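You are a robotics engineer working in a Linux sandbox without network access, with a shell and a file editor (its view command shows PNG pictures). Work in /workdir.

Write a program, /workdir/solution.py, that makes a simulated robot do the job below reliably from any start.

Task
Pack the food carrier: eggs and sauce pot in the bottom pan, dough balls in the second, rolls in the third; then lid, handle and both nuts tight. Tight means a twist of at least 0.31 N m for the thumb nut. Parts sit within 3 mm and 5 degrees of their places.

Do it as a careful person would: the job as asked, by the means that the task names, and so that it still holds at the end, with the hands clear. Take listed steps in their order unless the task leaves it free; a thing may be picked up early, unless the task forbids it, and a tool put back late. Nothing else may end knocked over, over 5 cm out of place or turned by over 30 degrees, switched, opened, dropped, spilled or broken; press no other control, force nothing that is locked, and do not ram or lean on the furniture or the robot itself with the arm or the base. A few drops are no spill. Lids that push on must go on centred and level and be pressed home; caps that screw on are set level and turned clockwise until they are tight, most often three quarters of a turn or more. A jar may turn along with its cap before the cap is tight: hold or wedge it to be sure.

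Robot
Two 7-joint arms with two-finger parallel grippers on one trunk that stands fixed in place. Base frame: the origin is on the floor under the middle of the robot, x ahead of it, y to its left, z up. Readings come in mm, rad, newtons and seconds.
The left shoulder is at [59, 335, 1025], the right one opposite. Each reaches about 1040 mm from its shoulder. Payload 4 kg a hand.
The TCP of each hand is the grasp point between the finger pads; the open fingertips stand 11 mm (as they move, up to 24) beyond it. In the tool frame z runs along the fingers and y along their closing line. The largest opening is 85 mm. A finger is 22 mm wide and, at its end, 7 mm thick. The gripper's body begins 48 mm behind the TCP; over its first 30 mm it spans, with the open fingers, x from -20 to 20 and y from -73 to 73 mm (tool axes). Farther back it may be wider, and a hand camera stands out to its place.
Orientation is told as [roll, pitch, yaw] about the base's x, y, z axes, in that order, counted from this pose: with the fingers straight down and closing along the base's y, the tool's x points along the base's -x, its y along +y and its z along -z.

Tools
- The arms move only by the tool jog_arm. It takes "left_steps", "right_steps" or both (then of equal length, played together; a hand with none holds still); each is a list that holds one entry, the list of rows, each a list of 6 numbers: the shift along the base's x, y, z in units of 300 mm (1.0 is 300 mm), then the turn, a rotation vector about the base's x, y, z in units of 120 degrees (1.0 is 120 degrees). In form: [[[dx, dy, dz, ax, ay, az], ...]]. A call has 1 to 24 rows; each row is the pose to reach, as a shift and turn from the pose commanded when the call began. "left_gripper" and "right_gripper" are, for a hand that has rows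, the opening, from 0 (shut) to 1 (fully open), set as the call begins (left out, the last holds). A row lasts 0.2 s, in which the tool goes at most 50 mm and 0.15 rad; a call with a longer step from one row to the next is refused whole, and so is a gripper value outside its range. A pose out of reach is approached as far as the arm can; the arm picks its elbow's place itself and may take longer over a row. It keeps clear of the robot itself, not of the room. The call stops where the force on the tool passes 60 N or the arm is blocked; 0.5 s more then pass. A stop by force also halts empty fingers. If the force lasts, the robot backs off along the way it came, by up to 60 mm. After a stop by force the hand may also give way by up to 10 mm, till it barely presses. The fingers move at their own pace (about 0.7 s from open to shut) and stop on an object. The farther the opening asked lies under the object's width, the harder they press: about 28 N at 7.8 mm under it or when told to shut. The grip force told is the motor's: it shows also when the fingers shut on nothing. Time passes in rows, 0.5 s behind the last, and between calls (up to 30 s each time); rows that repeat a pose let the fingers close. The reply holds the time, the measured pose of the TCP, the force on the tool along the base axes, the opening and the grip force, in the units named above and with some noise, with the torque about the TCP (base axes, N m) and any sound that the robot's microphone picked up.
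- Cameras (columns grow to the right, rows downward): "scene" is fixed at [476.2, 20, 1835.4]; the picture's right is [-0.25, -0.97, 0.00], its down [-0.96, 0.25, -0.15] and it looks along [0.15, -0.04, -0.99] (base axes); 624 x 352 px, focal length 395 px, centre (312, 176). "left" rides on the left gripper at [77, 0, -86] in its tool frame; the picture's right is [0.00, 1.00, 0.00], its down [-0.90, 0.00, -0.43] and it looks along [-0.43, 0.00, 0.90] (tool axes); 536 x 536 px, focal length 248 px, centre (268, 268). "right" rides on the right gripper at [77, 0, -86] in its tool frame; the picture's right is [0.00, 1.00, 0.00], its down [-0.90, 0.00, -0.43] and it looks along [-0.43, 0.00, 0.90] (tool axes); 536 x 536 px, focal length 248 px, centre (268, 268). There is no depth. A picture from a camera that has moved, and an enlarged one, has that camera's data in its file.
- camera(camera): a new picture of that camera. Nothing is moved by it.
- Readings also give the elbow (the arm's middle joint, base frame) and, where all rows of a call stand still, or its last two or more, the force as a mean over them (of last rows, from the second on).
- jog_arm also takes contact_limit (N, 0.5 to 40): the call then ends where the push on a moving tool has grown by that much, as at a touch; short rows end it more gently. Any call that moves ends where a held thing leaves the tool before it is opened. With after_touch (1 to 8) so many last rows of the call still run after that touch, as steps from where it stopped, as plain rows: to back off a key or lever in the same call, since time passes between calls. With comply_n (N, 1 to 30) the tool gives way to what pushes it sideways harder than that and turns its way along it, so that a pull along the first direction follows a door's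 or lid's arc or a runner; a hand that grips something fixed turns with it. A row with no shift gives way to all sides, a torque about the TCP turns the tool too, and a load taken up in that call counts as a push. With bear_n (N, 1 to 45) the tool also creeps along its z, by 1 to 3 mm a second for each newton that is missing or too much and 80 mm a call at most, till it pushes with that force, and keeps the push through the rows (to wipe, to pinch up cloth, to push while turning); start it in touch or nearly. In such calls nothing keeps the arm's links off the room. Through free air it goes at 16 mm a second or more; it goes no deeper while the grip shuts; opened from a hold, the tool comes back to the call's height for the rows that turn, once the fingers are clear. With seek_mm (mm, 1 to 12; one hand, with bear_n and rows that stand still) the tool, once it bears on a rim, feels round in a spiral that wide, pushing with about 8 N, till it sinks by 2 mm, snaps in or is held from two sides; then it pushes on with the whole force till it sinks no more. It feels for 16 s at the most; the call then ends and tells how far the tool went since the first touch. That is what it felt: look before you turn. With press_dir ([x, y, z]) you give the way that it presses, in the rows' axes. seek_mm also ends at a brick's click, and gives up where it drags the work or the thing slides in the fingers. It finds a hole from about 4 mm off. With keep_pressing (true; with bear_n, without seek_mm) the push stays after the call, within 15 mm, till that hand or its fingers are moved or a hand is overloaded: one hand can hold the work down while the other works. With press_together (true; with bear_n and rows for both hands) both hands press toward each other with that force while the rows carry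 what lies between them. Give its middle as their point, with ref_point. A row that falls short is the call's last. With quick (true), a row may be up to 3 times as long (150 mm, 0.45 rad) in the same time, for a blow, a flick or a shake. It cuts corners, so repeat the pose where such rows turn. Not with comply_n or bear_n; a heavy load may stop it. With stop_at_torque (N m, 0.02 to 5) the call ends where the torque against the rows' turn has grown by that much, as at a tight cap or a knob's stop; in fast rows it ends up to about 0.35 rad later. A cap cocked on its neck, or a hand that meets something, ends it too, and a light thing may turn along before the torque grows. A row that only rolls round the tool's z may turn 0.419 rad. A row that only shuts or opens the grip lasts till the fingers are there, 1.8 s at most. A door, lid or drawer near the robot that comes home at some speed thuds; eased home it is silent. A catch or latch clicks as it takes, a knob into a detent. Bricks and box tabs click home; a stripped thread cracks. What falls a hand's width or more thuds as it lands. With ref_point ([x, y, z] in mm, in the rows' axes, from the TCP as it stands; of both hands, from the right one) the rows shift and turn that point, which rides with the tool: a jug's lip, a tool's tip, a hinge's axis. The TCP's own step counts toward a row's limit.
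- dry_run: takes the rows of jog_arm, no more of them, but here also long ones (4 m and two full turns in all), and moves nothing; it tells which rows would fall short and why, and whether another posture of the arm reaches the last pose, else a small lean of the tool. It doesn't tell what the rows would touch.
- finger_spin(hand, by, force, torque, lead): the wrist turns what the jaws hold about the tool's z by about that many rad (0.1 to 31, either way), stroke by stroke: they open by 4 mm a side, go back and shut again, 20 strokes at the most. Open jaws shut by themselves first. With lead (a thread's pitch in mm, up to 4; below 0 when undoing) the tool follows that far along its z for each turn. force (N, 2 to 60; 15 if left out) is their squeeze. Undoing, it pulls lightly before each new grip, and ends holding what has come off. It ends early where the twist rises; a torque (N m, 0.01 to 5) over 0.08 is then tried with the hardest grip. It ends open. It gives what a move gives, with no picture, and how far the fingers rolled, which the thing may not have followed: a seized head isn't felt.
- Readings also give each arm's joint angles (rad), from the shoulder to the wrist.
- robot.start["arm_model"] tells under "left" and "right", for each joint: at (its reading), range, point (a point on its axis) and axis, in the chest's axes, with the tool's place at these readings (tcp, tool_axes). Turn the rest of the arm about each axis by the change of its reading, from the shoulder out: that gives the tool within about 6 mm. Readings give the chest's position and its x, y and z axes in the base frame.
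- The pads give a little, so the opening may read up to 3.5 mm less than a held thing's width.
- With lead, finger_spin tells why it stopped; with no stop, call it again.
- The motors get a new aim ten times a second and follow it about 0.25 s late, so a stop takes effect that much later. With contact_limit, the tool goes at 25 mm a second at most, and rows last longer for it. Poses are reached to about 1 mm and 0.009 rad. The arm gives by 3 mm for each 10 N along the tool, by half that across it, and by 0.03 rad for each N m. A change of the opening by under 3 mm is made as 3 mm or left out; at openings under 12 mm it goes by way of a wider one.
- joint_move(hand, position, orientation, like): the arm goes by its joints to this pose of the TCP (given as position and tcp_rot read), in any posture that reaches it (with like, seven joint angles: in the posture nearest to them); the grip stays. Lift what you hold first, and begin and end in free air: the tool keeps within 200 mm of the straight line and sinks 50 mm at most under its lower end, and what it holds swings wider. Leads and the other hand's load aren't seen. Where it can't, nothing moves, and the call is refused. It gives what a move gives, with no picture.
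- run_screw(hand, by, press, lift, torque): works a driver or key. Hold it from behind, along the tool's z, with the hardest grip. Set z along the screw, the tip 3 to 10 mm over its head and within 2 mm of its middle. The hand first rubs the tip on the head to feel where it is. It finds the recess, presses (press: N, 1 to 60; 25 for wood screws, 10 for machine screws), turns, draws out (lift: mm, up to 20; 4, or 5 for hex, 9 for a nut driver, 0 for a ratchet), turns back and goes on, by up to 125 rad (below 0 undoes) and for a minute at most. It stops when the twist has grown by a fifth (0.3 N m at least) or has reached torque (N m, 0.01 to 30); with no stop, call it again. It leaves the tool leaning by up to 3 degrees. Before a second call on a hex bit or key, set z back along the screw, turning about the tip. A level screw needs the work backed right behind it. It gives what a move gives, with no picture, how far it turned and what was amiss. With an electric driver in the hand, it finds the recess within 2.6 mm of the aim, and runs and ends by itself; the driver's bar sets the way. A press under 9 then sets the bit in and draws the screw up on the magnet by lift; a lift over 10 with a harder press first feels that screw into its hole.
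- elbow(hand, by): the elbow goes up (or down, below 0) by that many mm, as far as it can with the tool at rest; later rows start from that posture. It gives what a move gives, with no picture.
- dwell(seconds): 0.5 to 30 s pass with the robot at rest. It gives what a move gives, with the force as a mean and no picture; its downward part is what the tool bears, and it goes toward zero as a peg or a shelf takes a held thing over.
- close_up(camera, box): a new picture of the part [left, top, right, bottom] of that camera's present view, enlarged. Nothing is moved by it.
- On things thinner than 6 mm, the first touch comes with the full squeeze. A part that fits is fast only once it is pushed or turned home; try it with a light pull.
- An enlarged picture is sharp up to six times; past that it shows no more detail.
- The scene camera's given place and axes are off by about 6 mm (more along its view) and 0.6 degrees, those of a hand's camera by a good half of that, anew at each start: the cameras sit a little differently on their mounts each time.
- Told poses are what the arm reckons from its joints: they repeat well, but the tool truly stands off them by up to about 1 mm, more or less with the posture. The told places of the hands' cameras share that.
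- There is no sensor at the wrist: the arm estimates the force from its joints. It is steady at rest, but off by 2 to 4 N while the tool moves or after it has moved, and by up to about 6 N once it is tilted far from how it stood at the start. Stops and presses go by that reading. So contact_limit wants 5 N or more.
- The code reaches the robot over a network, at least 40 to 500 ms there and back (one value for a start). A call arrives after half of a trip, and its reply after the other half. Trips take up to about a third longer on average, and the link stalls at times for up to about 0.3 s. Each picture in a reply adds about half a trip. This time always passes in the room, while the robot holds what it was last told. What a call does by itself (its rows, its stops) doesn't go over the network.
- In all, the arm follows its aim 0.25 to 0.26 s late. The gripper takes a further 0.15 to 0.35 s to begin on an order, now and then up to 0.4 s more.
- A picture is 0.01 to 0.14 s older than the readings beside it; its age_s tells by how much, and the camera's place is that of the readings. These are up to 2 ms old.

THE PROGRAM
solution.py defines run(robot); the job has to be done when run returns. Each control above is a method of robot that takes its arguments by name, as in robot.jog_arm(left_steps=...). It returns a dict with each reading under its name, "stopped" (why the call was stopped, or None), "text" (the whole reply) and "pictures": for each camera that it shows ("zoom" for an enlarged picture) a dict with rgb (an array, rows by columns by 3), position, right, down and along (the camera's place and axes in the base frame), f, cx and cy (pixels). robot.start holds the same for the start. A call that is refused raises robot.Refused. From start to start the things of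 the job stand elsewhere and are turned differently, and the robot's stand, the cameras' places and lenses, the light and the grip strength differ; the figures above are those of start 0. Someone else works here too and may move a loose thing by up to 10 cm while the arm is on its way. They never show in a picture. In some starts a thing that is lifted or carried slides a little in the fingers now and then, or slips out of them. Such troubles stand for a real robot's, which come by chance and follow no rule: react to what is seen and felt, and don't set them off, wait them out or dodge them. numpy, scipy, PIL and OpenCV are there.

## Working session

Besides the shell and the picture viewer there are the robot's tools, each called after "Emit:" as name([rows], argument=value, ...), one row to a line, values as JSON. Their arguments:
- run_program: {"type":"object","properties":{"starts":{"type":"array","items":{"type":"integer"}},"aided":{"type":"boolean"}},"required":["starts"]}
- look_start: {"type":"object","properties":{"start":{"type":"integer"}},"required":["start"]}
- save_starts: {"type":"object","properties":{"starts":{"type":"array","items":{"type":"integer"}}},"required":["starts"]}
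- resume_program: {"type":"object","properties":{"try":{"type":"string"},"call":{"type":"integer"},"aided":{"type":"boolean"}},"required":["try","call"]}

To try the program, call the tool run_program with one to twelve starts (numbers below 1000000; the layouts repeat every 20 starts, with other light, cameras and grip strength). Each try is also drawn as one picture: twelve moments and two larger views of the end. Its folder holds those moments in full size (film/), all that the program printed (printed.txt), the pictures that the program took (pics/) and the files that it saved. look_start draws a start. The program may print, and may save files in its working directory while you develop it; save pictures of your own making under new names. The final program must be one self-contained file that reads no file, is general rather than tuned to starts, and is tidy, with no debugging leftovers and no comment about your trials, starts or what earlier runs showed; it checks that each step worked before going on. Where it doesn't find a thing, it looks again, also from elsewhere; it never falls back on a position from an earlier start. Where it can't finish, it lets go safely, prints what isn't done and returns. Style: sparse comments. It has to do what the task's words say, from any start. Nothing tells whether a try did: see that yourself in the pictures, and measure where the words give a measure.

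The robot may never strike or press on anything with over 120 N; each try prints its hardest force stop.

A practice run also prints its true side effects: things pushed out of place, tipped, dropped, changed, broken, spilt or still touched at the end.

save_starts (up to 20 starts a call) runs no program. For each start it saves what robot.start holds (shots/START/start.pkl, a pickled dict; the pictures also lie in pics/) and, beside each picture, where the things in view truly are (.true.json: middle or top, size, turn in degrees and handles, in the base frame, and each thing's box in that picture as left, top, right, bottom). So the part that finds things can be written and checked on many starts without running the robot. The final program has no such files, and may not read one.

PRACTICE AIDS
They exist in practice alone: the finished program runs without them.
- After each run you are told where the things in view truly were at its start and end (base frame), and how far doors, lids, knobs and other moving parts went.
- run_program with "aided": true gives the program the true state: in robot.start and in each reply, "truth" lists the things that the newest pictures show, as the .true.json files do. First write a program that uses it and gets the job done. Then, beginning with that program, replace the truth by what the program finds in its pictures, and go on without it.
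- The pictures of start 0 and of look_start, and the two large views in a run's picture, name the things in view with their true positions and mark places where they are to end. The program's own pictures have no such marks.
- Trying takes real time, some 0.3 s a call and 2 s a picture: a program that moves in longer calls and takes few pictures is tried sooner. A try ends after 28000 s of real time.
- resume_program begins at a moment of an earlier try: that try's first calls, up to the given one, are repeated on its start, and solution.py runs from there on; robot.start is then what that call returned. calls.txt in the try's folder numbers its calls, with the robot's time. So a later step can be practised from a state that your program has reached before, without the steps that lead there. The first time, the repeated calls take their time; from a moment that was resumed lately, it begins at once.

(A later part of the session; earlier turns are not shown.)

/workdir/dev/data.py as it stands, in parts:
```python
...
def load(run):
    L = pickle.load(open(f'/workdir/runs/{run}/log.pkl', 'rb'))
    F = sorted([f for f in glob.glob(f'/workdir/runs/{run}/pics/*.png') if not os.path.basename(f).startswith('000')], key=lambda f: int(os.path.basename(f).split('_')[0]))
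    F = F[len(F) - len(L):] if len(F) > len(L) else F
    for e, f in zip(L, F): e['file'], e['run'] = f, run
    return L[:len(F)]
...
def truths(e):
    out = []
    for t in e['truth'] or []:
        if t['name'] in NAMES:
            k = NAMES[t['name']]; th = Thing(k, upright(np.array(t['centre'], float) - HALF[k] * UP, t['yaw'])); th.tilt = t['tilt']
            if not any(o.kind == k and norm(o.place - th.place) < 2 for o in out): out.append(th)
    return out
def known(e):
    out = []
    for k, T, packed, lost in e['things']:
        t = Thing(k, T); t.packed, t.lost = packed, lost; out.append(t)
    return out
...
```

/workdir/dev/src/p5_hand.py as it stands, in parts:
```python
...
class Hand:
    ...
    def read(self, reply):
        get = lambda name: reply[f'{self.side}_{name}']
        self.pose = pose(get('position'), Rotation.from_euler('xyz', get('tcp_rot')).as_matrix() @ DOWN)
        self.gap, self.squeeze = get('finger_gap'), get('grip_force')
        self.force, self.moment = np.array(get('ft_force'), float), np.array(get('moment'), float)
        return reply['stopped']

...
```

```bash
cd /workdir; cat dev/src/p6_job.py
```

```text
# ---------------------------------------------------------------- grips

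KIT = {'carrier': 1, 'pan': 2, 'lid': 1, 'handle': 1, 'nut': 2, 'egg': 2, 'pot': 1, 'ball': 3, 'roll': 2}
MENU = [('pot', 'egg', 'egg'), ('ball', 'ball', 'ball'), ('roll', 'roll')]

# Turns that leave a thing the same to the fingers.
SYMMETRY = {'egg': 180, 'pot': 15, 'ball': 15, 'roll': 180, 'pan': 180, 'lid': 15, 'handle': 180, 'nut': 30}
# The hand's heading to the food's length, width, height of the pinch, its place on the pads, drop.
PINCH = {'egg': (0, 42, 21, (3, 6), 4), 'pot': (0, 42, 29, (3, 7), 1),
         'ball': (0, 40, 19, (3, 6), 8), 'roll': (90, 62, 17, (1, 6), 10)}
STROKE = 75.0
SPOTS = np.array([(x, y, 0) for x, y in product(range(-45, 46, 3), repeat=2) if np.hypot(x, y) < 47])
NEAR_MISSES = [(0, 0), *1.4 * way(np.array([0, 180, 60, 240, 120, 300]))[:, :2]]


def girth(kind):
    return np.vstack([ring(1, 20, 24), 20 * UP]) * [*FOOD[kind][:2], 1]


def food_grip(kind, pitch):
    """A grip is the tool's pose in the frame of the thing."""
    yaw, width, height, (aside, deep), _ = PINCH[kind]
    axes = aim(yaw, pitch)
    return pose(height * UP + axes @ [aside, 0, deep - fingertip(width)], axes)


def pan_grip(angle, yaw, pitch):
    return pose(69 * way(angle) + 4 * way(yaw) + (PAN_HEIGHT + 4) * UP, aim(yaw, pitch))


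def lid_grip(yaw, pitch):
    return pose(22 * UP, aim(yaw, pitch)) @ pose(-15 * UP)


def handle_grip(yaw, pitch, roll):
    return pose(63 * UP, aim(yaw, pitch, roll)) @ pose(-12 * UP)


def nut_grip(yaw):
    return pose(7.5 * UP - 3 * way(yaw), aim(yaw, 30)) @ pose(-fingertip(29) * UP)


# ---------------------------------------------------------------- the job

class Job:
    def __init__(self, robot):
        self.hands = [Hand(robot, side) for side in ('left', 'right')]
        self.things = []
        self.todo = ['eggs and sauce pot', 'second pan', 'dough balls', 'third pan', 'rolls', 'lid', 'handle', 'nuts']

    # ------------------------------------------------------------ what is where

    def all(self, kind, packed=None):
        return [t for t in self.things if t.kind == kind and packed in (None, t.packed)]

    @property
    def carrier(self):
        return self.all('carrier')[0]

    @property
    def tier(self):
        return len(self.all('pan', packed=True))

    @property
    def stage(self):
        return sum(len(self.all(kind, packed=True)) for kind in ('pan', 'lid', 'handle'))

    @property
    def level(self):
        return self.carrier.place[2]

    def on_carrier(self, x=0.0, y=0.0, z=0.0, yaw=0.0):
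        return self.carrier.pose @ upright((x, y, z), yaw)

    def carrier_is_at(self, T):
        """Takes a new pose of the carrier, and with it of all that is packed."""
        change = T @ inv(self.carrier.pose)
        for thing in self.things:
            thing.pose = change @ thing.pose if thing.packed else at_height(thing.pose, T[2, 3])

    def see_carrier(self, view):
        self.carrier_is_at(find_carrier(view, self.carrier, self.stage))

    def note(self, *views):
        """Brings the loose things up to date with pictures."""
        for thing in self.things:
            plain = [v for v in views if not (thing.packed or thing.lost) and in_plain_view(v, thing, self.things)]
            if plain:
                T = refit(thing, min(plain, key=lambda v: norm(v.place - thing.place)))
                thing.pose, thing.lost = (thing.pose, True) if T is None else (T, False)
        for new in find_things(views, self.missing(), self.level, [t for t in self.things if not t.lost]):
            lost = [t for t in self.all(new.kind) if t.lost]
            if lost:
                thing = min(lost, key=lambda t: norm(t.place - new.place))
                thing.pose, thing.lost = new.pose, False
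            elif new.kind in self.missing():
                self.things.append(new)

    def missing(self):
        return [kind for kind in KIT if sum(not t.lost for t in self.all(kind)) < KIT[kind]]

    def note_carrier(self, views):
        """Finds the carrier for the first time, and by it the board's height and colour."""
        T = spot_carrier(views, 0, range(660, 780, 15))
        if T is not None:
            self.things.append(Thing('carrier', T))
            self.carrier.packed = True
            for hand, view in zip(self.hands, views):
                hand.tint = view.tint = board_tint(view, self.carrier)

    def survey(self):
        """Looks over the table, from further places while a part is missing."""
        for x, y in ((0, 0), (40, -130), (90, 60), (-70, 0), (20, 130)):
            for hand in self.hands:
                self.travel(hand, shifted(hand.station, (x, y * np.sign(hand.shoulder[1]), 0)), 85)
            views = [hand.look() for hand in self.hands]
            if not self.things:
                self.note_carrier(views)
            if self.things:
                self.note(*views)
            if not self.missing():
                break
        if not self.things:
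            raise Trouble('the carrier is not to be seen')

    def nearest_hand(self, place):
        return min(self.hands, key=lambda hand: norm(hand.shoulder - place))

    # ------------------------------------------------------------ getting about

    def room(self, hand, poses, gap=None, but=None):
        """How far the hand and its load stay from everything else at these poses."""
        others = [t for t in self.things if t is not hand.load and t is not but]
        return clearance(carried(np.asarray(poses), hand.points(gap)), others)

    def travel(self, hand, goal, gap=None):
        """Goes up, across and down by the shortest clear way."""
        widest = max(hand.gap, gap or 0)
        front = np.zeros(3)
        if self.all('carrier'):
            front = self.carrier.pose[:3, 1] * -150 * np.sign(self.carrier.pose[0, 1])
        routes = []
        for z in np.arange(min(hand.place[2], goal[2, 3]), 1110, 25):
            a, b = (at_height(T, max(z, T[2, 3])) for T in (hand.pose, goal))
            for via in ([], [shifted(a, front)], [shifted(b, front)], [shifted(a, front), shifted(b, front)]):
                route = [hand.pose, a, *via, b, goal]
                routes.append((sum(norm(p[:3, 3] - q[:3, 3]) for p, q in zip(route, route[1:])), route))
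        best, chosen = min(1.0, self.room(hand, [hand.pose], widest)[0] - 0.5), None
        for _, route in sorted(routes, key=lambda r: r[0]):
            poses = np.array(route[1:2] + divided(route[1:-1], 12))
            if hand.reaches(poses[norm(poses[:, :3, 3] - hand.place, axis=1) > 20], -6).all():
                room = self.room(hand, poses, widest).min()
                if room > best:
                    best, chosen = room, route
                if room > 12:
                    break
        if chosen is None:
            raise Trouble(f'no clear way for the {hand.side} hand')
        hand.move(*chosen[1:], gap=gap, step=30 if hand.load else 45, rest=1)

    def view_from_above(self, hand, place, height, back=30):
        """Brings the camera about that high over a place."""
        options = []
        for up, more, turn in product((0, 30, 60, 100, 150), range(0, 200, 20), (0, -20, 20)):
            yaw = np.clip(hand.bearing(place), 130, 230) + turn
            camera = place + (height + up) * UP + (back + more) * way(yaw)
            axes = aim(yaw, LOOKING_DOWN)
            options.append((up + more + abs(turn), pose(camera - axes @ CAMERA[:3, 3], axes)))
        for _, T in sorted(options, key=lambda o: o[0]):
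            if hand.reaches(T, 3) and self.room(hand, [T])[0] > 13:
                return self.travel(hand, T)
        raise Trouble('no place to look from')

    def make_way(self, hand):
        for other in self.hands:
            if other is not hand and norm(other.place - other.station[:3, 3]) > 10:
                self.travel(other, other.station)

    # ------------------------------------------------------------ picking up

    def choose_grip(self, hand, thing, plans):
        """The first plan (goal, grip) that also suits the thing where it lies."""
        gap = GAPS[thing.kind][0]
        options = []
        for rank, (goal, grip) in enumerate(plans):
            poses = np.array([thing.pose @ upright((0, 0, 0), turn) @ grip
                              for turn in range(0, 360, SYMMETRY[thing.kind])])
            poses = poses[hand.reaches(poses) & hand.reaches(shifted(poses, 60 * UP))]
            if len(poses):
                off = abs(wrap(heading(poses[:, :3, 1].T) - 90 - hand.bearing(thing.place)))
                room = self.room(hand, poses, gap, but=thing)
                options += zip(np.minimum(room, 7) - 0.01 * off - 0.15 * rank, room, poses, repeat(goal), repeat(grip))
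        options = [o for o in options if o[1] > 0]
        if not options:
            raise Trouble(f'no way to take the {thing.kind}')
        return max(options, key=lambda o: o[0])[2:]

    def pick(self, hand, thing, plans):
        """Takes the thing, looking at it again on the way down. Returns the goal that goes with the grip."""
        wide = GAPS[thing.kind][0]
        for _ in range(6):
            if thing.lost:
                self.view_from_above(hand, thing.place, 330)
                self.note(hand.look())
            if thing.lost:
                raise Trouble(f'the {thing.kind} is gone')
            T = self.choose_grip(hand, thing, plans)[0]
            lowest = carried(T, hand_points(wide))[:, 2].min()
            self.travel(hand, shifted(T, max(self.level + 85 - lowest, 45) * UP), wide)
            was = thing.place
            self.note(hand.look())
            if thing.lost or norm(thing.place - was) > 12:
                continue
            T, goal, grip = self.choose_grip(hand, thing, plans)
            self.travel(hand, shifted(T, (thing.place[2] + thing.height + 8 - lowest) * UP))
            again = refit(thing, hand.look())
            if again is None:
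                thing.lost = True
                continue
            T = again @ inv(thing.pose) @ T
            thing.pose = again
            hand.move(at_height(T, hand.place[2]))
            if hand.lower(hand.place[2] - T[2, 3], limit=5):
                if hand.take(thing.kind):
                    hand.load, hand.grip = thing, grip
                    hand.rise(30, step=10)
                    return goal
                hand.set_gap(wide)
            hand.rise(60)
        raise Trouble(f'could not take the {thing.kind}')

    def let_go(self, hand, packed=True):
        thing, hand.load = hand.load, None
        thing.pose, thing.packed = hand.held, packed
        hand.set_gap(GAPS[thing.kind][2])
        return thing

    def next_loose(self, kind):
        if not any(not t.lost for t in self.all(kind, packed=False)):
            self.survey()
        loose = [t for t in self.all(kind, packed=False) if not t.lost]
        if not loose:
            raise Trouble(f'no {kind} to be seen')
        return min(loose, key=lambda t: norm(t.place - self.carrier.place))

    # ------------------------------------------------------------ food

    def look_into_pan(self, hand):
        """Finds the carrier again, and the food in its top pan."""
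        floor, found = floor_height(self.tier), []
        for viewer in sorted(self.hands, key=lambda other: other is not hand):
            self.make_way(viewer)
            self.view_from_above(viewer, self.on_carrier(z=floor)[:3, 3], 230)
            self.see_carrier(viewer.look())
            view = viewer.look(self.on_carrier(z=floor + 30)[:3, 3], 2)
            found = max(find_packed_food(view, self.on_carrier(z=floor), MENU[self.tier]), found, key=len)
            if len(found) >= len(self.packed_food()):
                break
        self.make_way(hand)
        for kind in set(MENU[self.tier]):
            here = [f for f in found if f.kind == kind]
            for thing in sorted(self.all(kind), key=lambda t: (not t.packed, not t.lost)):
                if here:
                    thing.pose, thing.packed, thing.lost = here.pop().pose, True, False
                elif thing.packed:
                    thing.packed, thing.lost = False, True

    def room_in_pan(self, points, but=None):
        """How far each set of points stays from the top pan's wall and from what is packed."""
        floor = self.on_carrier(z=floor_height(self.tier))[:3, 3]
        packed = [t for t in self.things if t.packed and t is not but and t.place[2] + t.height > floor[2] + 10]
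        to_wall = np.where(points[..., 2] < self.level + rim_height(self.tier),
                           68 - norm((points - floor)[..., :2], axis=-1), 99)
        return np.minimum(to_wall.min(-1), clearance(points, packed))

    def packed_food(self):
        return [t for t in self.things if t.packed and t.kind in MENU[self.tier]]

    def food_plans(self, hand, kind):
        """Places in the top pan with room for the food and the fingers, the best first."""
        turn, *_, drop = PINCH[kind]
        count = len(self.packed_food())
        middle = self.on_carrier(z=floor_height(self.tier))[:3, 3]
        above = (self.level + rim_height(self.tier) + 8 - middle[2] - drop) * UP
        bearing = hand.bearing(middle)
        wish = way(bearing + (0, -107, 93)[count] * np.sign(bearing - 180))
        enough = 3 if count < len(MENU[self.tier]) - 1 else 20
        points = hand_points(GAPS[kind][2])
        points = points[points[:, 2] > -180]
        plans = []
        for yaw in bearing + np.arange(-50, 51, 10):
            goals = shifted(np.tile(upright(middle + drop * UP, yaw - turn), (len(SPOTS), 1, 1)), SPOTS)
            for_food = self.room_in_pan(carried(goals, girth(kind) - drop * UP))
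            for pitch in (18, 22, 26, 30):
                grip = food_grip(kind, pitch)
                ok = (for_food > -2) & hand.reaches(shifted(goals @ grip, above))
                if ok.any():
                    room = np.minimum(self.room_in_pan(carried(goals[ok] @ grip, points)), for_food[ok] + 1)
                    score = np.minimum(room, enough) + 0.1 * SPOTS[ok] @ wish - 0.01 * pitch - 99 * (room < -1)
                    plans.append((score.max(), goals[ok][score.argmax()], grip))
        plans = sorted([p for p in plans if p[0] > -50], key=lambda p: -p[0])
        return [p[1:] for p in plans if p[0] > plans[0][0] - 2.5][:10]

    def pushes(self, hand, food):
        """Ways to push food aside with the shut fingers: the room won, where they begin and end."""
        points = hand_points(0)
        points = points[points[:, 2] > -100]
        spots = (SPOTS + self.on_carrier(z=floor_height(self.tier) + 20)[:3, 3])[:, None]
        room = self.room_in_pan(spots, but=food)
        for angle in range(0, 360, 15):
            steps = np.arange(0, 80, 2.0)[:, None] * way(angle)
            free = self.room_in_pan(carried(food.pose, girth(food.kind)) + steps[:, None], but=food)
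            far = steps[max(np.argmax(free < min(free[0], 2) - 0.5) - 1, 0)]
            won = np.minimum(room, food.distance(spots - far)[:, 0]).max()
            for turn in (0, -30, 30) if norm(far) > 6 else ():
                T = pose(food.place + 9 * UP, aim(hand.bearing(food.place) + turn, 24)) @ pose(-fingertip(0) * UP)
                touch = steps[np.argmax(food.distance(carried(T, points) - steps[:, None]).min(1) > 0)]
                path = np.array([shifted(T, s - touch) for s in line(-3 * way(angle), far, 8)])
                if (self.room_in_pan(carried(path, points), but=food).min() > 1
                        and hand.reaches(shifted(path, 55 * UP)).all()):
                    yield won - 0.02 * abs(turn), path[0], path[-1]

    def make_room(self, hand):
        options = [push for food in self.packed_food() for push in self.pushes(hand, food)]
        if not options:
            raise Trouble('no room in the pan')
        _, start, end = max(options, key=lambda o: o[0])
        self.travel(hand, shifted(start, 55 * UP), 0)
        if hand.lower(55, limit=5):
            hand.follow([end], step=3, contact_limit=5)
        hand.rise(start[2, 3] + 55 - hand.place[2], step=10)
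        hand.set_gap(60)
        self.look_into_pan(hand)

    def pack(self, kind, count):
        if any(t.lost for t in self.all(kind)):
            self.look_into_pan(self.nearest_hand(self.carrier.place))
        if len(self.all(kind, packed=True)) >= count:
            return
        food = self.next_loose(kind)
        hand = self.nearest_hand(food.place)
        self.make_way(hand)
        for _ in range(3):
            plans = self.food_plans(hand, kind)
            if plans:
                break
            self.make_room(hand)
        else:
            raise Trouble(f'no room for the {kind}')
        goal = inv(self.carrier.pose) @ self.pick(hand, food, plans)
        above = at_height(goal, rim_height(self.tier) + 14)
        self.travel(hand, self.carrier.pose @ above @ hand.grip)
        self.see_carrier(hand.look())
        hand.move(self.carrier.pose @ above @ hand.grip, rest=1)
        hand.lower(above[2, 3] - goal[2, 3], limit=5)
        if hand.held[2, 3] > self.level + goal[2, 3] + 8:
            raise Trouble(f'the {kind} did not go into the pan')
        self.let_go(hand)
        hand.rise(above[2, 3] - goal[2, 3], step=10)
        self.look_into_pan(hand)
        if len(self.all(kind, packed=True)) < count:
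            raise Trouble(f'the {kind} is not in the pan')

    # ------------------------------------------------------------ pans, lid and handle

    def measure_carrier(self, hand):
        self.make_way(hand)
        self.view_from_above(hand, self.on_carrier(z=ROD_TIP)[:3, 3], 140, back=20)
        self.see_carrier(hand.look())
        views = [hand.look(self.on_carrier(x, 0, ROD_TIP)[:3, 3], 4) for x in (-ROD, ROD)]
        self.carrier_is_at(find_rods(views, self.carrier))

    def usable(self, hand, seat, grips, kind, hover):
        """The plans whose grips the arm reaches from the hover down to the seat."""
        goal, above = self.on_carrier(z=seat), self.on_carrier(z=hover)
        points = hand_points(GAPS[kind][2])
        return [(goal, g) for g in grips if hand.reaches(goal @ g) and hand.reaches(above @ g)
                and clearance(carried(goal @ g, points), [self.carrier]) > 5]

    def line_up(self, hand, target):
        """Brings the load to a pose, measuring how it sits in the fingers."""
        for _ in range(3):
            hand.see_load()
            hand.settle(target @ hand.grip)
            before = hand.grip
            hand.see_load()
            d = difference(hand.pose @ inv(before), hand.held)
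            if norm(d[:2]) < 0.5 and norm(d[3:]) < 0.01:
                break

    def sink_to(self, hand, seat, step):
        """Lowers the load till it bears. Returns whether it then sits on its seat."""
        hand.lower(hand.held[2, 3] - self.level - seat + 4, limit=8, step=step)
        hand.see_load()
        off = difference(self.on_carrier(z=seat), hand.held)
        return off[2] < 2.5 and norm(off[3:5]) < np.radians(3)

    def thread_on(self, hand, seat):
        """Slides the load down both rods to its seat."""
        kind = hand.load.kind
        hover = ROD_TIP - HOLE_TOP[kind] + 13
        self.travel(hand, self.on_carrier(z=hover + 8) @ hand.grip)
        for x, y, turn in ((0, 0, 0), (0, 0, 0.8), (0, 0, -0.8), (0, 1.4, 0), (0, -1.4, 0), (1.4, 0, 0), (-1.4, 0, 0)):
            self.line_up(hand, self.on_carrier(x, y, hover, turn))
            before = hand.grip
            if hand.lower(20, limit=5, step=2):
                hand.see_load()
                if norm(difference(before, hand.grip)[3:]) < 0.03 and self.sink_to(hand, seat, 6):
                    return
            hand.move(self.on_carrier(x, y, hover + 4, turn) @ hand.grip, step=8)
        raise Trouble(f'the {kind} does not go down the rods')

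    def leave_seated(self, hand, seat):
        thing = self.let_go(hand)
        thing.pose = self.on_carrier(z=seat)
        hand.rise(35, step=10)

    def check_seat(self, kind, seat):
        hand = min(self.hands, key=lambda hand: norm(hand.place - self.carrier.place))
        self.view_from_above(hand, self.on_carrier(z=seat + self.all(kind)[0].height)[:3, 3], 170)
        view = hand.look()
        self.see_carrier(view)
        if not is_seated(view, kind, self.on_carrier(z=seat)):
            raise Trouble(f'the {kind} is not seen on its seat')

    def stack_pan(self, tier):
        seat = rim_height(tier) - PAN_HEIGHT
        if self.tier < tier:
            pan = self.next_loose('pan')
            hand = self.nearest_hand(pan.place)
            self.measure_carrier(hand)
            bearing = hand.bearing(self.carrier.place) - self.carrier.yaw
            grips = [pan_grip(bearing + side * off, bearing + side * (off - 90), pitch)
                     for pitch, off, side in product((26, 32), (47, 57, 37, 27, 67), (1, -1))]
            self.pick(hand, pan, self.usable(hand, seat, grips, 'pan', ROD_TIP - EAR_TOP + 20))
            self.thread_on(hand, seat)
            self.leave_seated(hand, seat)
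        self.check_seat('pan', seat)

    def put_lid(self):
        if self.all('lid', packed=True):
            return self.check_seat('lid', LID_SEAT)
        lid = self.next_loose('lid')
        hand = self.nearest_hand(lid.place)
        self.measure_carrier(hand)
        bearing = hand.bearing(self.carrier.place) - self.carrier.yaw
        grips = [lid_grip(bearing + turn, pitch) for pitch, turn in product((28, 33), (0, -15, 15))]
        self.pick(hand, lid, self.usable(hand, LID_SEAT, grips, 'lid', LID_SEAT + 30))
        self.travel(hand, self.on_carrier(z=LID_SEAT + 25) @ hand.grip)
        for x, y in NEAR_MISSES:
            self.line_up(hand, self.on_carrier(x, y, LID_SEAT + 11))
            if self.sink_to(hand, LID_SEAT, 2):
                self.leave_seated(hand, LID_SEAT)
                return self.check_seat('lid', LID_SEAT)
            hand.rise(12, step=6)
        raise Trouble('the lid does not go into the pan')

    def put_handle(self):
        if not self.all('handle', packed=True):
            handle = self.next_loose('handle')
            hand = self.nearest_hand(handle.place)
            self.measure_carrier(hand)
            grips = [handle_grip(yaw, pitch, roll) for pitch, roll, yaw in product((6, 12), (-25, 25), (0, 180))]
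            self.pick(hand, handle, self.usable(hand, HANDLE_SEAT, grips, 'handle', ROD_TIP - BAR_TOP + 20))
            self.thread_on(hand, HANDLE_SEAT)
            self.leave_seated(hand, HANDLE_SEAT)
        self.check_seat('handle', HANDLE_SEAT)

    # ------------------------------------------------------------ nuts

    def rod_of(self, hand):
        return ROD * np.sign(self.carrier.pose[1, 0] * hand.shoulder[1])

    def nut_of(self, hand):
        rod = self.on_carrier(self.rod_of(hand))[:3, 3]
        return next((t for t in self.all('nut', packed=True) if norm((t.place - rod)[:2]) < 30), None)

    def start_nut(self, hand):
        """Fetches a nut and sets it on this hand's rod."""
        if self.nut_of(hand):
            return
        self.measure_carrier(hand)
        tip = self.on_carrier(self.rod_of(hand), 0, ROD_TIP)[:3, 3]
        nut = min([self.next_loose('nut')] + [t for t in self.all('nut', packed=False) if not t.lost],
                  key=lambda t: norm(t.place - hand.shoulder))
        yaw = hand.bearing(tip)
        self.pick(hand, nut, [(upright(tip, yaw), nut_grip(0))])
        self.travel(hand, upright(tip + 20 * UP, yaw) @ hand.grip)
        for x, y in NEAR_MISSES:
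            self.line_up(hand, upright(tip + (x, y, 5), yaw))
            hand.lower(5 + NUT_HEIGHT + 3, limit=5, step=2)
            if hand.held[2, 3] < tip[2] - 10:
                self.let_go(hand)
                return hand.back_off(50)
            hand.rise(8, step=4)
        raise Trouble('the nut does not go on its rod')

    def nut_hold(self, hand, nut, lead):
        """The grip on two flats of the nut whose heading is nearest to lead past the shoulder's."""
        yaw = hand.bearing(nut.place) + lead
        return upright(nut.place, yaw + wrap(nut.yaw - yaw, 30)) @ nut_grip(0)

    def see_nut(self, hand):
        """Measures this hand's nut. Returns how far its flats have turned, within 15 degrees."""
        nut = self.nut_of(hand)
        seen = fit_nut(hand.look(nut.place + NUT_HEIGHT * UP, 3), nut.pose, (3, 3, 1, 0, 0, 10))
        turned = wrap(heading(seen[:3, 0]) - nut.yaw, 30)
        nut.pose = upright((*seen[:2, 3], nut.place[2]), nut.yaw + turned)
        return turned

    def reach_for_nut(self, hand, lead):
        nut = self.nut_of(hand)
        self.travel(hand, self.nut_hold(hand, nut, lead) @ pose(-45 * UP), GAPS['nut'][2])
        self.see_nut(hand)
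        T = self.nut_hold(hand, nut, lead)
        hand.move(T @ pose(-40 * UP))
        if not hand.follow([T], step=5, contact_limit=6):
            raise Trouble('the fingers landed on the nut')
        self.take_nut(hand, lead)

    def take_nut(self, hand, lead):
        nut = self.nut_of(hand)
        hand.set_gap(GAPS['nut'][2])
        T = self.nut_hold(hand, nut, lead)
        turn = wrap(heading(T[:3, 1]) - heading(hand.pose[:3, 1]))
        start = shifted(hand.pose, -nut.place)
        hand.move(*[upright(nut.place, turn * k / 10) @ start for k in range(1, 10) if abs(turn) > 8], T, rest=1)
        hand.set_gap(0)
        if not 25 < hand.gap < 33:
            raise Trouble('the fingers missed the nut')

    def stroke(self, hand):
        """Turns the nut on, and ends holding it from this hand's side. Returns whether the nut stayed put."""
        nut = self.nut_of(hand)
        if hand.side == 'left':
            self.take_nut(hand, STROKE / 2)
        sink = np.clip(nut.place[2] - self.level - NUT_SEAT, 0, PITCH * STROKE / 360)
        hand.swing(nut.place, -STROKE, sink)
        stuck = abs(self.see_nut(hand)) < 4
        nut.pose = shifted(nut.pose, -sink * (not stuck) * UP)
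        if hand.side == 'right':
            self.take_nut(hand, STROKE / 2)
        return stuck

    def twist_borne(self, hand, lead):
        """The twist that the nut bears without turning (N m)."""
        nut = self.nut_of(hand)
        self.take_nut(hand, lead)
        hand.swing(nut.place, -6)
        twisting = hand.twist(nut.place)
        hand.set_gap(GAPS['nut'][2])
        return (twisting - hand.twist(nut.place)) * (abs(self.see_nut(hand)) < 4)

    def tighten(self):
        """The hands turn their nuts in turn, so that one of them always holds the carrier still."""
        leads = dict(zip(self.hands, (-STROKE / 2, STROKE / 2)))
        for hand in self.hands:
            self.reach_for_nut(hand, leads[hand])
        stuck = dict.fromkeys(self.hands, 0)
        for hand in self.hands * 40:
            if stuck[hand] < 2:
                stuck[hand] = stuck[hand] + 1 if self.stroke(hand) else 0
        twists = [self.twist_borne(hand, leads[hand] + 10 * (hand.side == 'left')) for hand in self.hands]
        for hand in self.hands:
            hand.set_gap(GAPS['nut'][2])
        for hand in self.hands:
            hand.back_off(50)
        if min(stuck.values()) < 2:
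            raise Trouble('a nut does not come tight')
        if max(self.nut_of(hand).place[2] for hand in self.hands) > self.level + NUT_SEAT + 2.5:
            raise Trouble('a nut binds above its seat')

    # ------------------------------------------------------------ the whole

    def put_down(self, hand):
        """Sets the load back where it was taken."""
        self.travel(hand, shifted(hand.load.pose @ hand.grip, 40 * UP))
        hand.lower(42, limit=5)
        self.let_go(hand, packed=False)
        hand.rise(60)

    def free_hands(self):
        for hand in self.hands:
            hand.set_gap(hand.asked)
            if hand.load and hand.holds():
                self.put_down(hand)
            elif hand.load:
                hand.load.lost, hand.load = True, None
            elif hand.asked < 20:
                hand.set_gap(hand.gap + 10)

    def attempt(self, step, *args):
        for tries_left in range(3, -1, -1):
            try:
                return step(*args)
            except Trouble as trouble:
                if not tries_left:
                    raise
                print(f'{self.todo[0]}: {trouble}; trying again')
            self.free_hands()
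            self.survey()

    def work(self):
        for hand in self.hands:
            hand.unfold()
        self.survey()
        self.attempt(self.measure_carrier, self.nearest_hand(self.next_loose('pot').place))
        for tier, foods in enumerate(MENU):
            if tier:
                self.attempt(self.stack_pan, tier)
                self.todo.pop(0)
            for i, kind in enumerate(foods):
                self.attempt(self.pack, kind, foods[:i + 1].count(kind))
            self.todo.pop(0)
        for step in (self.put_lid, self.put_handle):
            self.attempt(step)
            self.todo.pop(0)
        for hand in self.hands:
            self.attempt(self.start_nut, hand)
        self.attempt(self.tighten)
        self.todo.pop(0)

    def withdraw(self):
        self.free_hands()
        for hand in self.hands:
            self.travel(hand, hand.station, 85)


def run(robot):
    job = Job(robot)
    for part in (job.work, job.withdraw):
        try:
            part()
        except (Trouble, robot.Refused) as trouble:
            print(f'Stopped: {trouble}')
    print('Not done: ' + ', '.join(job.todo) if job.todo else 'The carrier is packed.')
```

```bash
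cd /workdir; cat dev/src/d_log.py dev/data.py dev/tr.py dev/ed.py dev/build.sh; cat dev/x_twist.py; ls; ls runs 2>/dev/null | tail -20
```

```text
# ---------------------------------------------------------------- development log
import pickle, sys, time, traceback
np.set_printoptions(suppress=True, linewidth=220, precision=1)
LOG, TRACE = [], open('trace.txt', 'w')
STATE = dict(calls=0, truth=None, reply=None, job=None)


def trace(*a):
    print(*a, file=TRACE, flush=True)


def callers():
    f, out = sys._getframe(2), []
    while f and f.f_code.co_name not in ('run', 'work', '_run'):
        if f.f_code.co_name not in ('attempt', '<listcomp>', '<genexpr>', 'jog', 'follow', 'move', 'call', '_look'):
            out.append(f.f_code.co_name)
        f = f.f_back
    return '/'.join(out[::-1])


class Spy:
    def __init__(self, robot):
        self._r, self.start, self.Refused = robot, robot.start, robot.Refused
        self.seen = {}

    def __getattr__(self, name):
        def call(**kw):
            r = getattr(self._r, name)(**kw)
            STATE['calls'] += 1
            STATE['reply'] = r
            side = kw.get('hand') or kw.get('camera') or ('left' if 'left_steps' in kw else 'right')
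            extra = [l for l in r['text'].split('\n') if any(w in l for w in ('reach', 'sound', 'heard', 'thud', 'click', 'crack'))]
            if name in ('camera', 'close_up'):
                T = r.get('truth')
                STATE['truth'] = (T if isinstance(T, list) else T['things']) if T is not None else None
                trace(STATE['calls'], r.get('time_s'), name, side, callers())
            else:
                trace(STATE['calls'], r['time_s'], name[:3], side[0], callers(), len(kw.get(side + '_steps', [[]])[0]), 'p', r[side + '_position'],
                      np.degrees(r[side + '_tcp_rot']), 'F', r[side + '_ft_force'], 'M', r[side + '_moment'], 'gap', r[side + '_finger_gap'], r[side + '_grip_force'],
                      'q', np.round(r[side + '_joint angles'], 1).tolist(), 'STOP ' + r['stopped'][:90] if r['stopped'] else '', extra or '')
            return r
        return call


_plain_look = Hand.look


def _look(self, at=None, zoom=1):
    view = _plain_look(self, at, zoom)
    view.truth, view.n = STATE['truth'], STATE['calls']
    job = STATE['job']
    LOG.append(dict(n=STATE['calls'], tag=callers(), side=self.side, zoom=at is not None, pose=view.pose, mount=self.mount, f=view.f, middle=view.middle,
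                    gap=self.gap, truth=view.truth, load=self.load and self.load.kind, grip=self.grip, tool=self.pose,
                    things=[(t.kind, t.pose.copy(), t.packed, t.lost) for t in job.things]))
    if len(LOG) % 20 == 0:
        pickle.dump(LOG, open('log.pkl', 'wb'))
    return view


Hand.look = _look
_plain_init = Job.__init__


def _init(self, robot):
    STATE['job'] = self
    _plain_init(self, robot)


Job.__init__ = _init
_plain_trouble = Trouble.__init__


def _trouble(self, text):
    trace('TROUBLE', text)
    _plain_trouble(self, f'{text} [call {STATE["calls"]}]')


Trouble.__init__ = _trouble
_run = run


def run(robot):
    try:
        _run(Spy(robot))
    except Exception:
        print(traceback.format_exc()[-900:])
    print('calls', STATE['calls'], 'time', STATE['reply'].get('time_s'), 'cpu', round(time.process_time()))
    pickle.dump(LOG, open('log.pkl', 'wb'))
import pickle, glob, os, json, sys, time, numpy as np, cv2
for _p in ('p1_geometry', 'p2_parts', 'p3_camera', 'p4_vision', 'p5_hand', 'p6_job'):
    _f = f'/workdir/dev/src/{_p}.py'
    if os.path.exists(_f): exec(compile(open(_f).read(), _f, 'exec'))
np.set_printoptions(suppress=True, linewidth=220, precision=2)
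NAMES = {'stacking pan': 'pan', 'boiled egg': 'egg', 'sauce pot': 'pot', 'dough ball': 'ball', 'knotted roll': 'roll',
         'carrier lid': 'lid', 'carrier handle': 'handle', 'thumb nut': 'nut', 'bottom pan': 'carrier'}
HALF = {'pan': 29, 'egg': 20.5, 'pot': 19.3, 'ball': 17, 'roll': 20, 'lid': 14, 'handle': 34.7, 'nut': 8, 'carrier': 110.8}
def load(run):
    L = pickle.load(open(f'/workdir/runs/{run}/log.pkl', 'rb'))
    F = sorted([f for f in glob.glob(f'/workdir/runs/{run}/pics/*.png') if not os.path.basename(f).startswith('000')], key=lambda f: int(os.path.basename(f).split('_')[0]))
    F = F[len(F) - len(L):] if len(F) > len(L) else F
    for e, f in zip(L, F): e['file'], e['run'] = f, run
    return L[:len(F)]
TINTS = {}
def tint_of(e):
    key = e['run'], e['side']
    if key not in TINTS:
        TINTS[key] = np.zeros(2)
        v = view_of([f for f in load(e['run']) if f['side'] == e['side']][0])
        pts = np.array([(x, y, 728) for y in range(-40, 200, 5) for x in (660, 670, 680)])
        TINTS[key] = np.median(v.colour(pts)[v.sees(pts)], 0)
    return TINTS[key]
def draw(v, shape, T, im=None, col=(0, 255, 0), k=1):
    im = cv2.resize(v.rgb, None, fx=k, fy=k, interpolation=cv2.INTER_CUBIC).clip(0, 255).astype(np.uint8) if im is None else im
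    for u in v.pixels(carried(T, seen_outline(v, shape, T)[:, 0])): cv2.circle(im, tuple(int(round(16 * (k * c - .5))) for c in u), 14, col, -1, cv2.LINE_AA, 4)
    return im
def crop(im, v, place, half, k=1):
    u = v.pixels([place])[0] * k; h = int(half * v.scale(place) * k)
    return cv2.getRectSubPix(im, (2 * h, 2 * h), (float(u[0]), float(u[1])))
RUNS = [f'018_start{s}' for s in range(1, 7)] + [f'022_start{s}' for s in range(7, 19)]
def view_of(e):
    rgb = cv2.imread(e['file'])[..., ::-1]
    v = View(dict(rgb=rgb, f=e['f'], cx=e['middle'][0], cy=e['middle'][1]), e['pose'] @ inv(e['mount']), e['mount'], e['gap'], tint_of(e))
    v.e, v.rgb = e, rgb.astype(np.float32)
    return v
def truths(e):
    out = []
    for t in e['truth'] or []:
        if t['name'] in NAMES:
            k = NAMES[t['name']]; th = Thing(k, upright(np.array(t['centre'], float) - HALF[k] * UP, t['yaw'])); th.tilt = t['tilt']
            if not any(o.kind == k and norm(o.place - th.place) < 2 for o in out): out.append(th)
    return out
def known(e):
    out = []
    for k, T, packed, lost in e['things']:
        t = Thing(k, T); t.packed, t.lost = packed, lost; out.append(t)
    return out
def sheet(images, cols, name, size=None):
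    ims = [np.clip(i, 0, 255).astype(np.uint8) for i in images]
    ims = [cv2.cvtColor(i, cv2.COLOR_GRAY2RGB) if i.ndim == 2 else i for i in ims]
    if size: ims = [cv2.resize(i, (size, int(size * i.shape[0] / i.shape[1])), interpolation=cv2.INTER_AREA if size < i.shape[1] else cv2.INTER_CUBIC) for i in ims]
    h, w = max(i.shape[0] for i in ims), max(i.shape[1] for i in ims)
    out = np.zeros((h * ((len(ims) + cols - 1) // cols), w * cols, 3), np.uint8)
    for k, i in enumerate(ims): out[k // cols * h:k // cols * h + i.shape[0], k % cols * w:k % cols * w + i.shape[1]] = i
    cv2.imwrite('/workdir/tmp/' + name, out[..., ::-1])
import sys,pickle,re,numpy as np
# tr.py run from to [kinds]: trace with truth
d=sys.argv[1]; a,b=int(sys.argv[2]),int(sys.argv[3]); kinds=sys.argv[4].split(',') if len(sys.argv)>4 else []
L={e['n']:e for e in pickle.load(open(f'/workdir/runs/{d}/log.pkl','rb'))}
for l in open(f'/workdir/runs/{d}/trace.txt'):
    m=re.match(r'(\d+) ',l)
    if not m:
        if a<=n<=b: print(l.rstrip())
        continue
    n=int(m.group(1))
    if a<=n<=b:
        l=re.sub(r' q \[.*?\]','',l.rstrip()); l=re.sub(r' M \[.*?\]','',l) if 'M' not in kinds else l
        l=re.sub(r'\s+',' ',l).replace('stopped in row','row').replace('; the commanded pose is now the measured one','').replace(', ',' ')
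        if n in L and L[n]['truth']:
            S={(t['name'][-4:],*map(int,t['centre']),int(t['yaw']),t['tilt']) for t in L[n]['truth'] if any(k in t['name'] for k in kinds)}
            l+=' '+' '.join('%s(%d %d %d y%d t%d)'%s for s in sorted(S))
        print(l[:260])
def sub(f, pairs):
    f='/workdir/dev/src/'+f
    s=open(f).read()
    for a,b in pairs:
        if isinstance(a,tuple):
            assert s.count(a[0])==1,(a,s.count(a[0]))
            i=s.index(a[0]); j=s.index(a[1],i) if a[1] else len(s)
            s=s[:i]+b+s[j:]
        else:
            assert s.count(a)==1,(a,s.count(a))
            s=s.replace(a,b)
    open(f,'w').write(s)
#!/bin/bash
# usage: build.sh truth|dev|final
cd /workdir/dev/src
case $1 in
truth) cat p1_*.py p2_*.py p3_*.py t4_truth.py p5_*.py p6_*.py d_log.py;;
dev) cat p1_*.py p2_*.py p3_*.py p4_*.py p5_*.py p6_*.py d_log.py;;
final) cat p1_*.py p2_*.py p3_*.py p4_*.py p5_*.py p6_*.py;;
esac > /workdir/solution.py
python3 -m py_compile /workdir/solution.py && wc -l /workdir/solution.py


def _twist_borne(self, hand, lead):
    nut = self.nut_of(hand)
    def sample_(tag):
        M = []
        for _ in range(6):
            hand.read(hand.robot.dwell(seconds=0.5))
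            M.append([*hand.moment, *hand.force, hand.moment[2] + np.cross(hand.place - nut.place, hand.force)[2] / 1000])
        long = []
        for _ in range(2):
            hand.read(hand.robot.dwell(seconds=3))
            long.append(hand.moment[2])
        M = np.array(M)
        trace('TW', hand.side, tag, 'axis %.2f Mz %.2f sd %.2f' % (M[:, 6].mean(), M[:, 2].mean(), M[:, 2].std()), 'long', long, 'Mxy %.2f %.2f' % tuple(M[:, :2].mean(0)), 'F', M[:, 3:6].mean(0),
              'yaw %.2f' % heading(hand.pose[:3, 1]), 'gap', hand.gap)
        return M[:, 6].mean()
    out = []
    for angle in (3, 6, 10, 18):
        self.take_nut(hand, lead)
        sample_('closed')
        hand.swing(nut.place, -angle)
        a = sample_('turned%d' % angle)
        hand.set_gap(38)
        out.append(a - sample_('open'))
    print('twists', hand.side, np.round(out, 2).tolist(), 'turned', round(self.see_nut(hand), 1))
    return max(out)


Job.twist_borne = _twist_borne
__pycache__
dev
pics
runs
shots
solution.py
start0
tmp
022_start8
022_start9
023_start1
023_start2
023_start3
023_start4
023_start5
023_start6
024_start1
024_start2
024_start6
024_start9
025_start1
025_start27
025_start33
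025_start48
025_start54
025_start6
025_start70
025_start9
```

```bash
cd /workdir; python3 dev/tr.py 025_start9 215 268 bottom | cut -c1-230; cat > tmp/c9.py <<'E'
exec(open('/workdir/dev/data.py').read())
L=load('025_start9')
for e in L:
    c=[t for t in known(e) if t.kind=='carrier']
    t=[t for t in truths(e) if t.kind=='carrier']
    if c and t and ('measure' in e['tag'] or 'look_into' in e['tag']): print(e['n'],e['tag'][-50:],e['side'][0],int(e['zoom']),c[0].place,round(c[0].yaw,1),'true',t[0].place,t[0].yaw)
E
python3 tmp/c9.py
```

```text
215 405.2 jog r pack/pick/travel 12 p [667.2 -345.6 826.8] [ 0. 29.8 177.5] F [-0.1 -2.8 1.0] gap 85.0 0.1
216 None camera right pack/pick/look  pan(789 40 839 y-90 t0)
217 407.5 jog r pack/pick/travel 4 p [668.3 -345.1 790.3] [ -0.1 30.2 177.9] F [0.5 -2.7 0.9] gap 85.0 0.1
218 None camera right pack/pick/look  pan(789 40 839 y-90 t0)
219 409.2 jog r pack/pick 1 p [668.4 -345.2 790.5] [ -0.1 30.2 178.5] F [-0.1 -2.3 0.9] gap 85.0 0.0
220 411.6 jog r pack/pick/lower 7 p [668.0 -344.8 755.4] [ -0.1 30.2 178.4] F [0.2 -3.5 -0.7] gap 85.0 0.1
221 413.2 jog r pack/pick/take/pinch/set_gap 1 p [668.4 -344.6 757.6] [ -0.2 30.3 178.4] F [-0.9 -3.4 1.7] gap 62.0 3.3
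222 414.7 jog r pack/pick/take/pinch 3 p [668.5 -344.6 757.6] [ -0.1 30.3 178.4] F [-0.8 -3.3 1.6] gap 62.0 2.9
223 416.2 jog r pack/pick/take/pinch 3 p [668.6 -344.6 757.6] [ -0.1 30.3 178.4] F [-0.5 -3.5 1.4] gap 62.0 3.6
224 417.7 jog r pack/pick/rise 3 p [667.4 -344.6 786.4] [ -0.1 30.2 178.4] F [0.5 -2.3 -0.4] gap 61.6 2.8
225 423.4 jog r pack/travel 23 p [816.9 45.4 941.0] [ 0.1 29.6 -162.9] F [-1.3 -1.7 -0.5] gap 61.6 2.3
226 None camera right pack/look  pan(789 40 839 y-90 t0)
227 425.4 jog r pack 2 p [817.9 48.0 941.4] [ -0.2 30. -162.6] F [-0.4 -2.0 -0.2] gap 61.6 2.7
228 428.7 jog r pack/lower 12 p [818.0 48.9 883.6] [ -0.2 30. -162.6] F [-0.3 -2.5 0.2] gap 61.6 3.6
229 430.2 jog r pack/let_go/set_gap 1 p [818.1 48.9 883.7] [ 0.2 30.3 -162.3] F [-0.3 -2.6 0.3] gap 72.2 0.2
230 432.4 jog r pack/rise 6 p [818.0 48.6 941.9] [ 0.2 30.3 -162.3] F [0.0 -2.5 -0.7] gap 72.2 0.0
231 434.6 jog r pack/look_into_pan/view_from_above/travel 6 p [734.4 12.1 963.7] [ -0.1 25.2 -152.8] F [-0.3 -2.2 0.4] gap 72.2 0.0
232 None camera right pack/look_into_pan/look  pan(789 40 839 y-90 t0)
233 None close_up right pack/look_into_pan/look  pan(789 40 839 y-90 t0)
234 437.7 jog r put_lid/measure_carrier/view_from_above/travel 4 p [741.5 15.3 978.2] [ 0.2 25.8 -152.6] F [0.5 -1.2 0.1] gap 72.2 0.1
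235 None camera right put_lid/measure_carrier/look  pan(789 40 839 y-90 t0)
236 None close_up right put_lid/measure_carrier/look  pan(789 40 839 y-90 t0)
237 None close_up right put_lid/measure_carrier/look  pan(789 40 839 y-90 t0)
TROUBLE the rod tips are not to be seen
238 440.8 jog l free_hands/set_gap 1 p [540.7 268.0 1009.9] [ 0. 25.6 -179.8] F [2.6 1.2 -0.4] gap 24.2 0.1
239 441.9 jog r free_hands/set_gap 1 p [741.5 15.3 978.3] [ 0.2 25.8 -152.6] F [0.4 -1.1 0.0] gap 72.2 0.0
240 444.4 jog l survey/travel 4 p [539.8 268.6 1010.0] [ 0. 25.6 -179.8] F [2.6 1.3 -0.3] gap 85.0 0.1
241 447.9 jog r survey/travel 11 p [540.1 -268.0 1010.0] [ -0.1 25.3 180. ] F [-0.8 -2.4 0.9] gap 85.0 0.1
242 None camera left survey/look  pan(789 40 839 y-90 t0)
243 None camera right survey/look  pan(789 40 839 y-90 t0)
244 452.3 jog r put_lid/measure_carrier/view_from_above/travel 11 p [741.8 15.0 977.8] [ -0.1 25.7 -153.2] F [-0.3 -1.7 -0.4] gap 85.0 0.0
245 None camera right put_lid/measure_carrier/look  pan(789 40 839 y-90 t0)
246 None close_up right put_lid/measure_carrier/look  pan(789 40 839 y-90 t0)
247 None close_up right put_lid/measure_carrier/look  pan(789 40 839 y-90 t0)
TROUBLE the rod tips are not to be seen
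248 455.5 jog l free_hands/set_gap 1 p [539.8 268.7 1009.9] [ 0. 25.6 -179.8] F [2.8 0.9 -0.8] gap 85.0 0.0
249 456.6 jog r free_hands/set_gap 1 p [741.8 14.7 977.8] [ -0.1 25.7 -153.3] F [-0.5 -1.7 -0.5] gap 85.0 0.0
250 458.3 jog l survey/travel 4 p [540.2 268.7 1010.8] [ -0.4 25.2 179.6] F [2.1 1.2 -0.1] gap 85.0 0.1
251 461.4 jog r survey/travel 11 p [540.1 -267.8 1009.9] [ 0.2 25.4 -180. ] F [-1.1 -1.8 0.0] gap 85.0 0.1
252 None camera left survey/look  pan(789 40 839 y-90 t0)
253 None camera right survey/look  pan(789 40 839 y-90 t0)
254 465.9 jog r put_lid/measure_carrier/view_from_above/travel 11 p [740.9 14.6 978.6] [ -0.1 25.2 -153.1] F [-1.4 -1.2 0.4] gap 85.0 0.1
255 None camera right put_lid/measure_carrier/look  pan(789 40 839 y-90 t0)
256 None close_up right put_lid/measure_carrier/look  pan(789 40 839 y-90 t0)
257 None close_up right put_lid/measure_carrier/look  pan(789 40 839 y-90 t0)
TROUBLE the rod tips are not to be seen
258 468.9 jog l free_hands/set_gap 1 p [540.1 268.5 1010.8] [ -0.4 25.2 179.6] F [2.2 1.5 0.2] gap 85.0 0.1
259 470.0 jog r free_hands/set_gap 1 p [740.7 14.4 978.3] [ -0.1 25.2 -153.1] F [-1.3 -1.2 0.1] gap 85.0 0.0
260 471.7 jog l survey/travel 4 p [539.9 268.0 1010.2] [ 0.5 25.6 -179.6] F [2.7 0.9 -0.7] gap 85.0 0.0
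261 474.8 jog r survey/travel 11 p [540.4 -267.5 1009.7] [ 0. 25.7 -179.8] F [0.3 -1.2 0.1] gap 85.0 0.1
262 None camera left survey/look  pan(789 40 839 y-90 t0)
263 None camera right survey/look  pan(789 40 839 y-90 t0)
264 479.3 jog r put_lid/measure_carrier/view_from_above/travel 11 p [741.7 14.9 978.4] [ 0. 25.4 -153.1] F [0.0 -2.0 0.2] gap 85.0 0.1
265 None camera right put_lid/measure_carrier/look  pan(789 40 839 y-90 t0)
266 None close_up right put_lid/measure_carrier/look  pan(789 40 839 y-90 t0)
267 None close_up right put_lid/measure_carrier/look  pan(789 40 839 y-90 t0)
TROUBLE the rod tips are not to be seen
268 482.4 jog l withdraw/free_hands/set_gap 1 p [539.9 268.1 1010.3] [ 0.5 25.7 -179.6] F [2.2 1.0 -1.1] gap 85.0 0.0
8 measure_carrier r 0 [787.78  40.79 728.23] -89.8 true [789.   40.  728.2] -89.99999999999999
9 measure_carrier r 1 [789.16  40.77 728.23] -90.0 true [789.   40.  728.2] -89.99999999999999
10 measure_carrier r 1 [789.16  40.77 728.23] -90.0 true [789.   40.  728.2] -89.99999999999999
26 pack/look_into_pan r 0 [789.1   40.5  727.24] -89.9 true [789.   40.  728.2] -89.99999999999999
27 pack/look_into_pan r 1 [788.76  41.69 727.24] -90.2 true [789.   40.  728.2] -89.99999999999999
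43 pack/look_into_pan r 0 [787.58  40.29 727.24] -90.9 true [789.   40.  728.2] -89.99999999999999
44 pack/look_into_pan r 1 [789.    41.56 727.24] -90.2 true [789.   40.  728.2] -89.99999999999999
60 pack/look_into_pan r 0 [787.54  39.73 727.24] -88.8 true [789.   40.  728.2] -89.99999999999999
61 pack/look_into_pan r 1 [788.88  41.71 727.24] -90.3 true [789.   40.  728.2] -89.99999999999999
64 stack_pan/measure_carrier l 0 [788.88  41.71 727.24] -90.3 true [789.   40.  728.2] -89.99999999999999
65 stack_pan/measure_carrier l 1 [789.42  39.89 727.24] -90.2 true [789.   40.  728.2] -89.99999999999999
66 stack_pan/measure_carrier l 1 [789.42  39.89 727.24] -90.2 true [789.   40.  728.2] -89.99999999999999
117 pack/look_into_pan r 0 [789.03  38.8  726.9 ] -90.1 true [789.   40.  728.2] -89.99999999999999
118 pack/look_into_pan r 1 [788.97  40.53 726.9 ] -90.1 true [789.   40.  728.2] -89.99999999999999
136 pack/look_into_pan r 0 [788.4   40.51 726.9 ] -90.5 true [789.   40.  728.2] -89.99999999999999
137 pack/look_into_pan r 1 [788.8   38.12 726.9 ] -89.5 true [789.   40.  728.2] -89.99999999999999
156 pack/look_into_pan r 0 [787.91  39.29 726.9 ] -89.0 true [789.   40.  728.2] -89.99999999999999
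157 pack/look_into_pan r 1 [787.81  38.64 726.9 ] -88.8 true [789.   40.  728.2] -89.99999999999999
160 stack_pan/measure_carrier l 0 [787.81  38.64 726.9 ] -88.8 true [789.   40.  728.2] -89.99999999999999
161 stack_pan/measure_carrier l 1 [789.64  39.64 726.9 ] -90.3 true [789.   40.  728.2] -89.99999999999999
162 stack_pan/measure_carrier l 1 [789.64  39.64 726.9 ] -90.3 true [789.   40.  728.2] -89.99999999999999
213 pack/look_into_pan r 0 [789.04  39.17 727.04] -90.2 true [789.   40.  728.2] -89.99999999999999
214 pack/look_into_pan r 1 [788.89  38.68 727.04] -89.9 true [789.   40.  728.2] -89.99999999999999
232 pack/look_into_pan r 0 [790.11  40.62 727.04] -89.2 true [789.   40.  728.2] -89.99999999999999
233 pack/look_into_pan r 1 [787.99  38.81 727.04] -91.0 true [789.   40.  728.2] -89.99999999999999
235 put_lid/measure_carrier r 0 [787.99  38.81 727.04] -91.0 true [789.   40.  728.2] -89.99999999999999
236 put_lid/measure_carrier r 1 [788.12  38.53 727.04] -95.1 true [789.   40.  728.2] -89.99999999999999
237 put_lid/measure_carrier r 1 [788.12  38.53 727.04] -95.1 true [789.   40.  728.2] -89.99999999999999
245 put_lid/measure_carrier r 0 [788.12  38.53 727.04] -95.1 true [789.   40.  728.2] -89.99999999999999
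246 put_lid/measure_carrier r 1 [788.25  38.41 727.04] -95.0 true [789.   40.  728.2] -89.99999999999999
247 put_lid/measure_carrier r 1 [788.25  38.41 727.04] -95.0 true [789.   40.  728.2] -89.99999999999999
255 put_lid/measure_carrier r 0 [788.25  38.41 727.04] -95.0 true [789.   40.  728.2] -89.99999999999999
256 put_lid/measure_carrier r 1 [788.48  38.58 727.04] -95.1 true [789.   40.  728.2] -89.99999999999999
257 put_lid/measure_carrier r 1 [788.48  38.58 727.04] -95.1 true [789.   40.  728.2] -89.99999999999999
265 put_lid/measure_carrier r 0 [788.48  38.58 727.04] -95.1 true [789.   40.  728.2] -89.99999999999999
266 put_lid/measure_carrier r 1 [788.44  38.48 727.04] -95.1 true [789.   40.  728.2] -89.99999999999999
267 put_lid/measure_carrier r 1 [788.44  38.48 727.04] -95.1 true [789.   40.  728.2] -89.99999999999999
```

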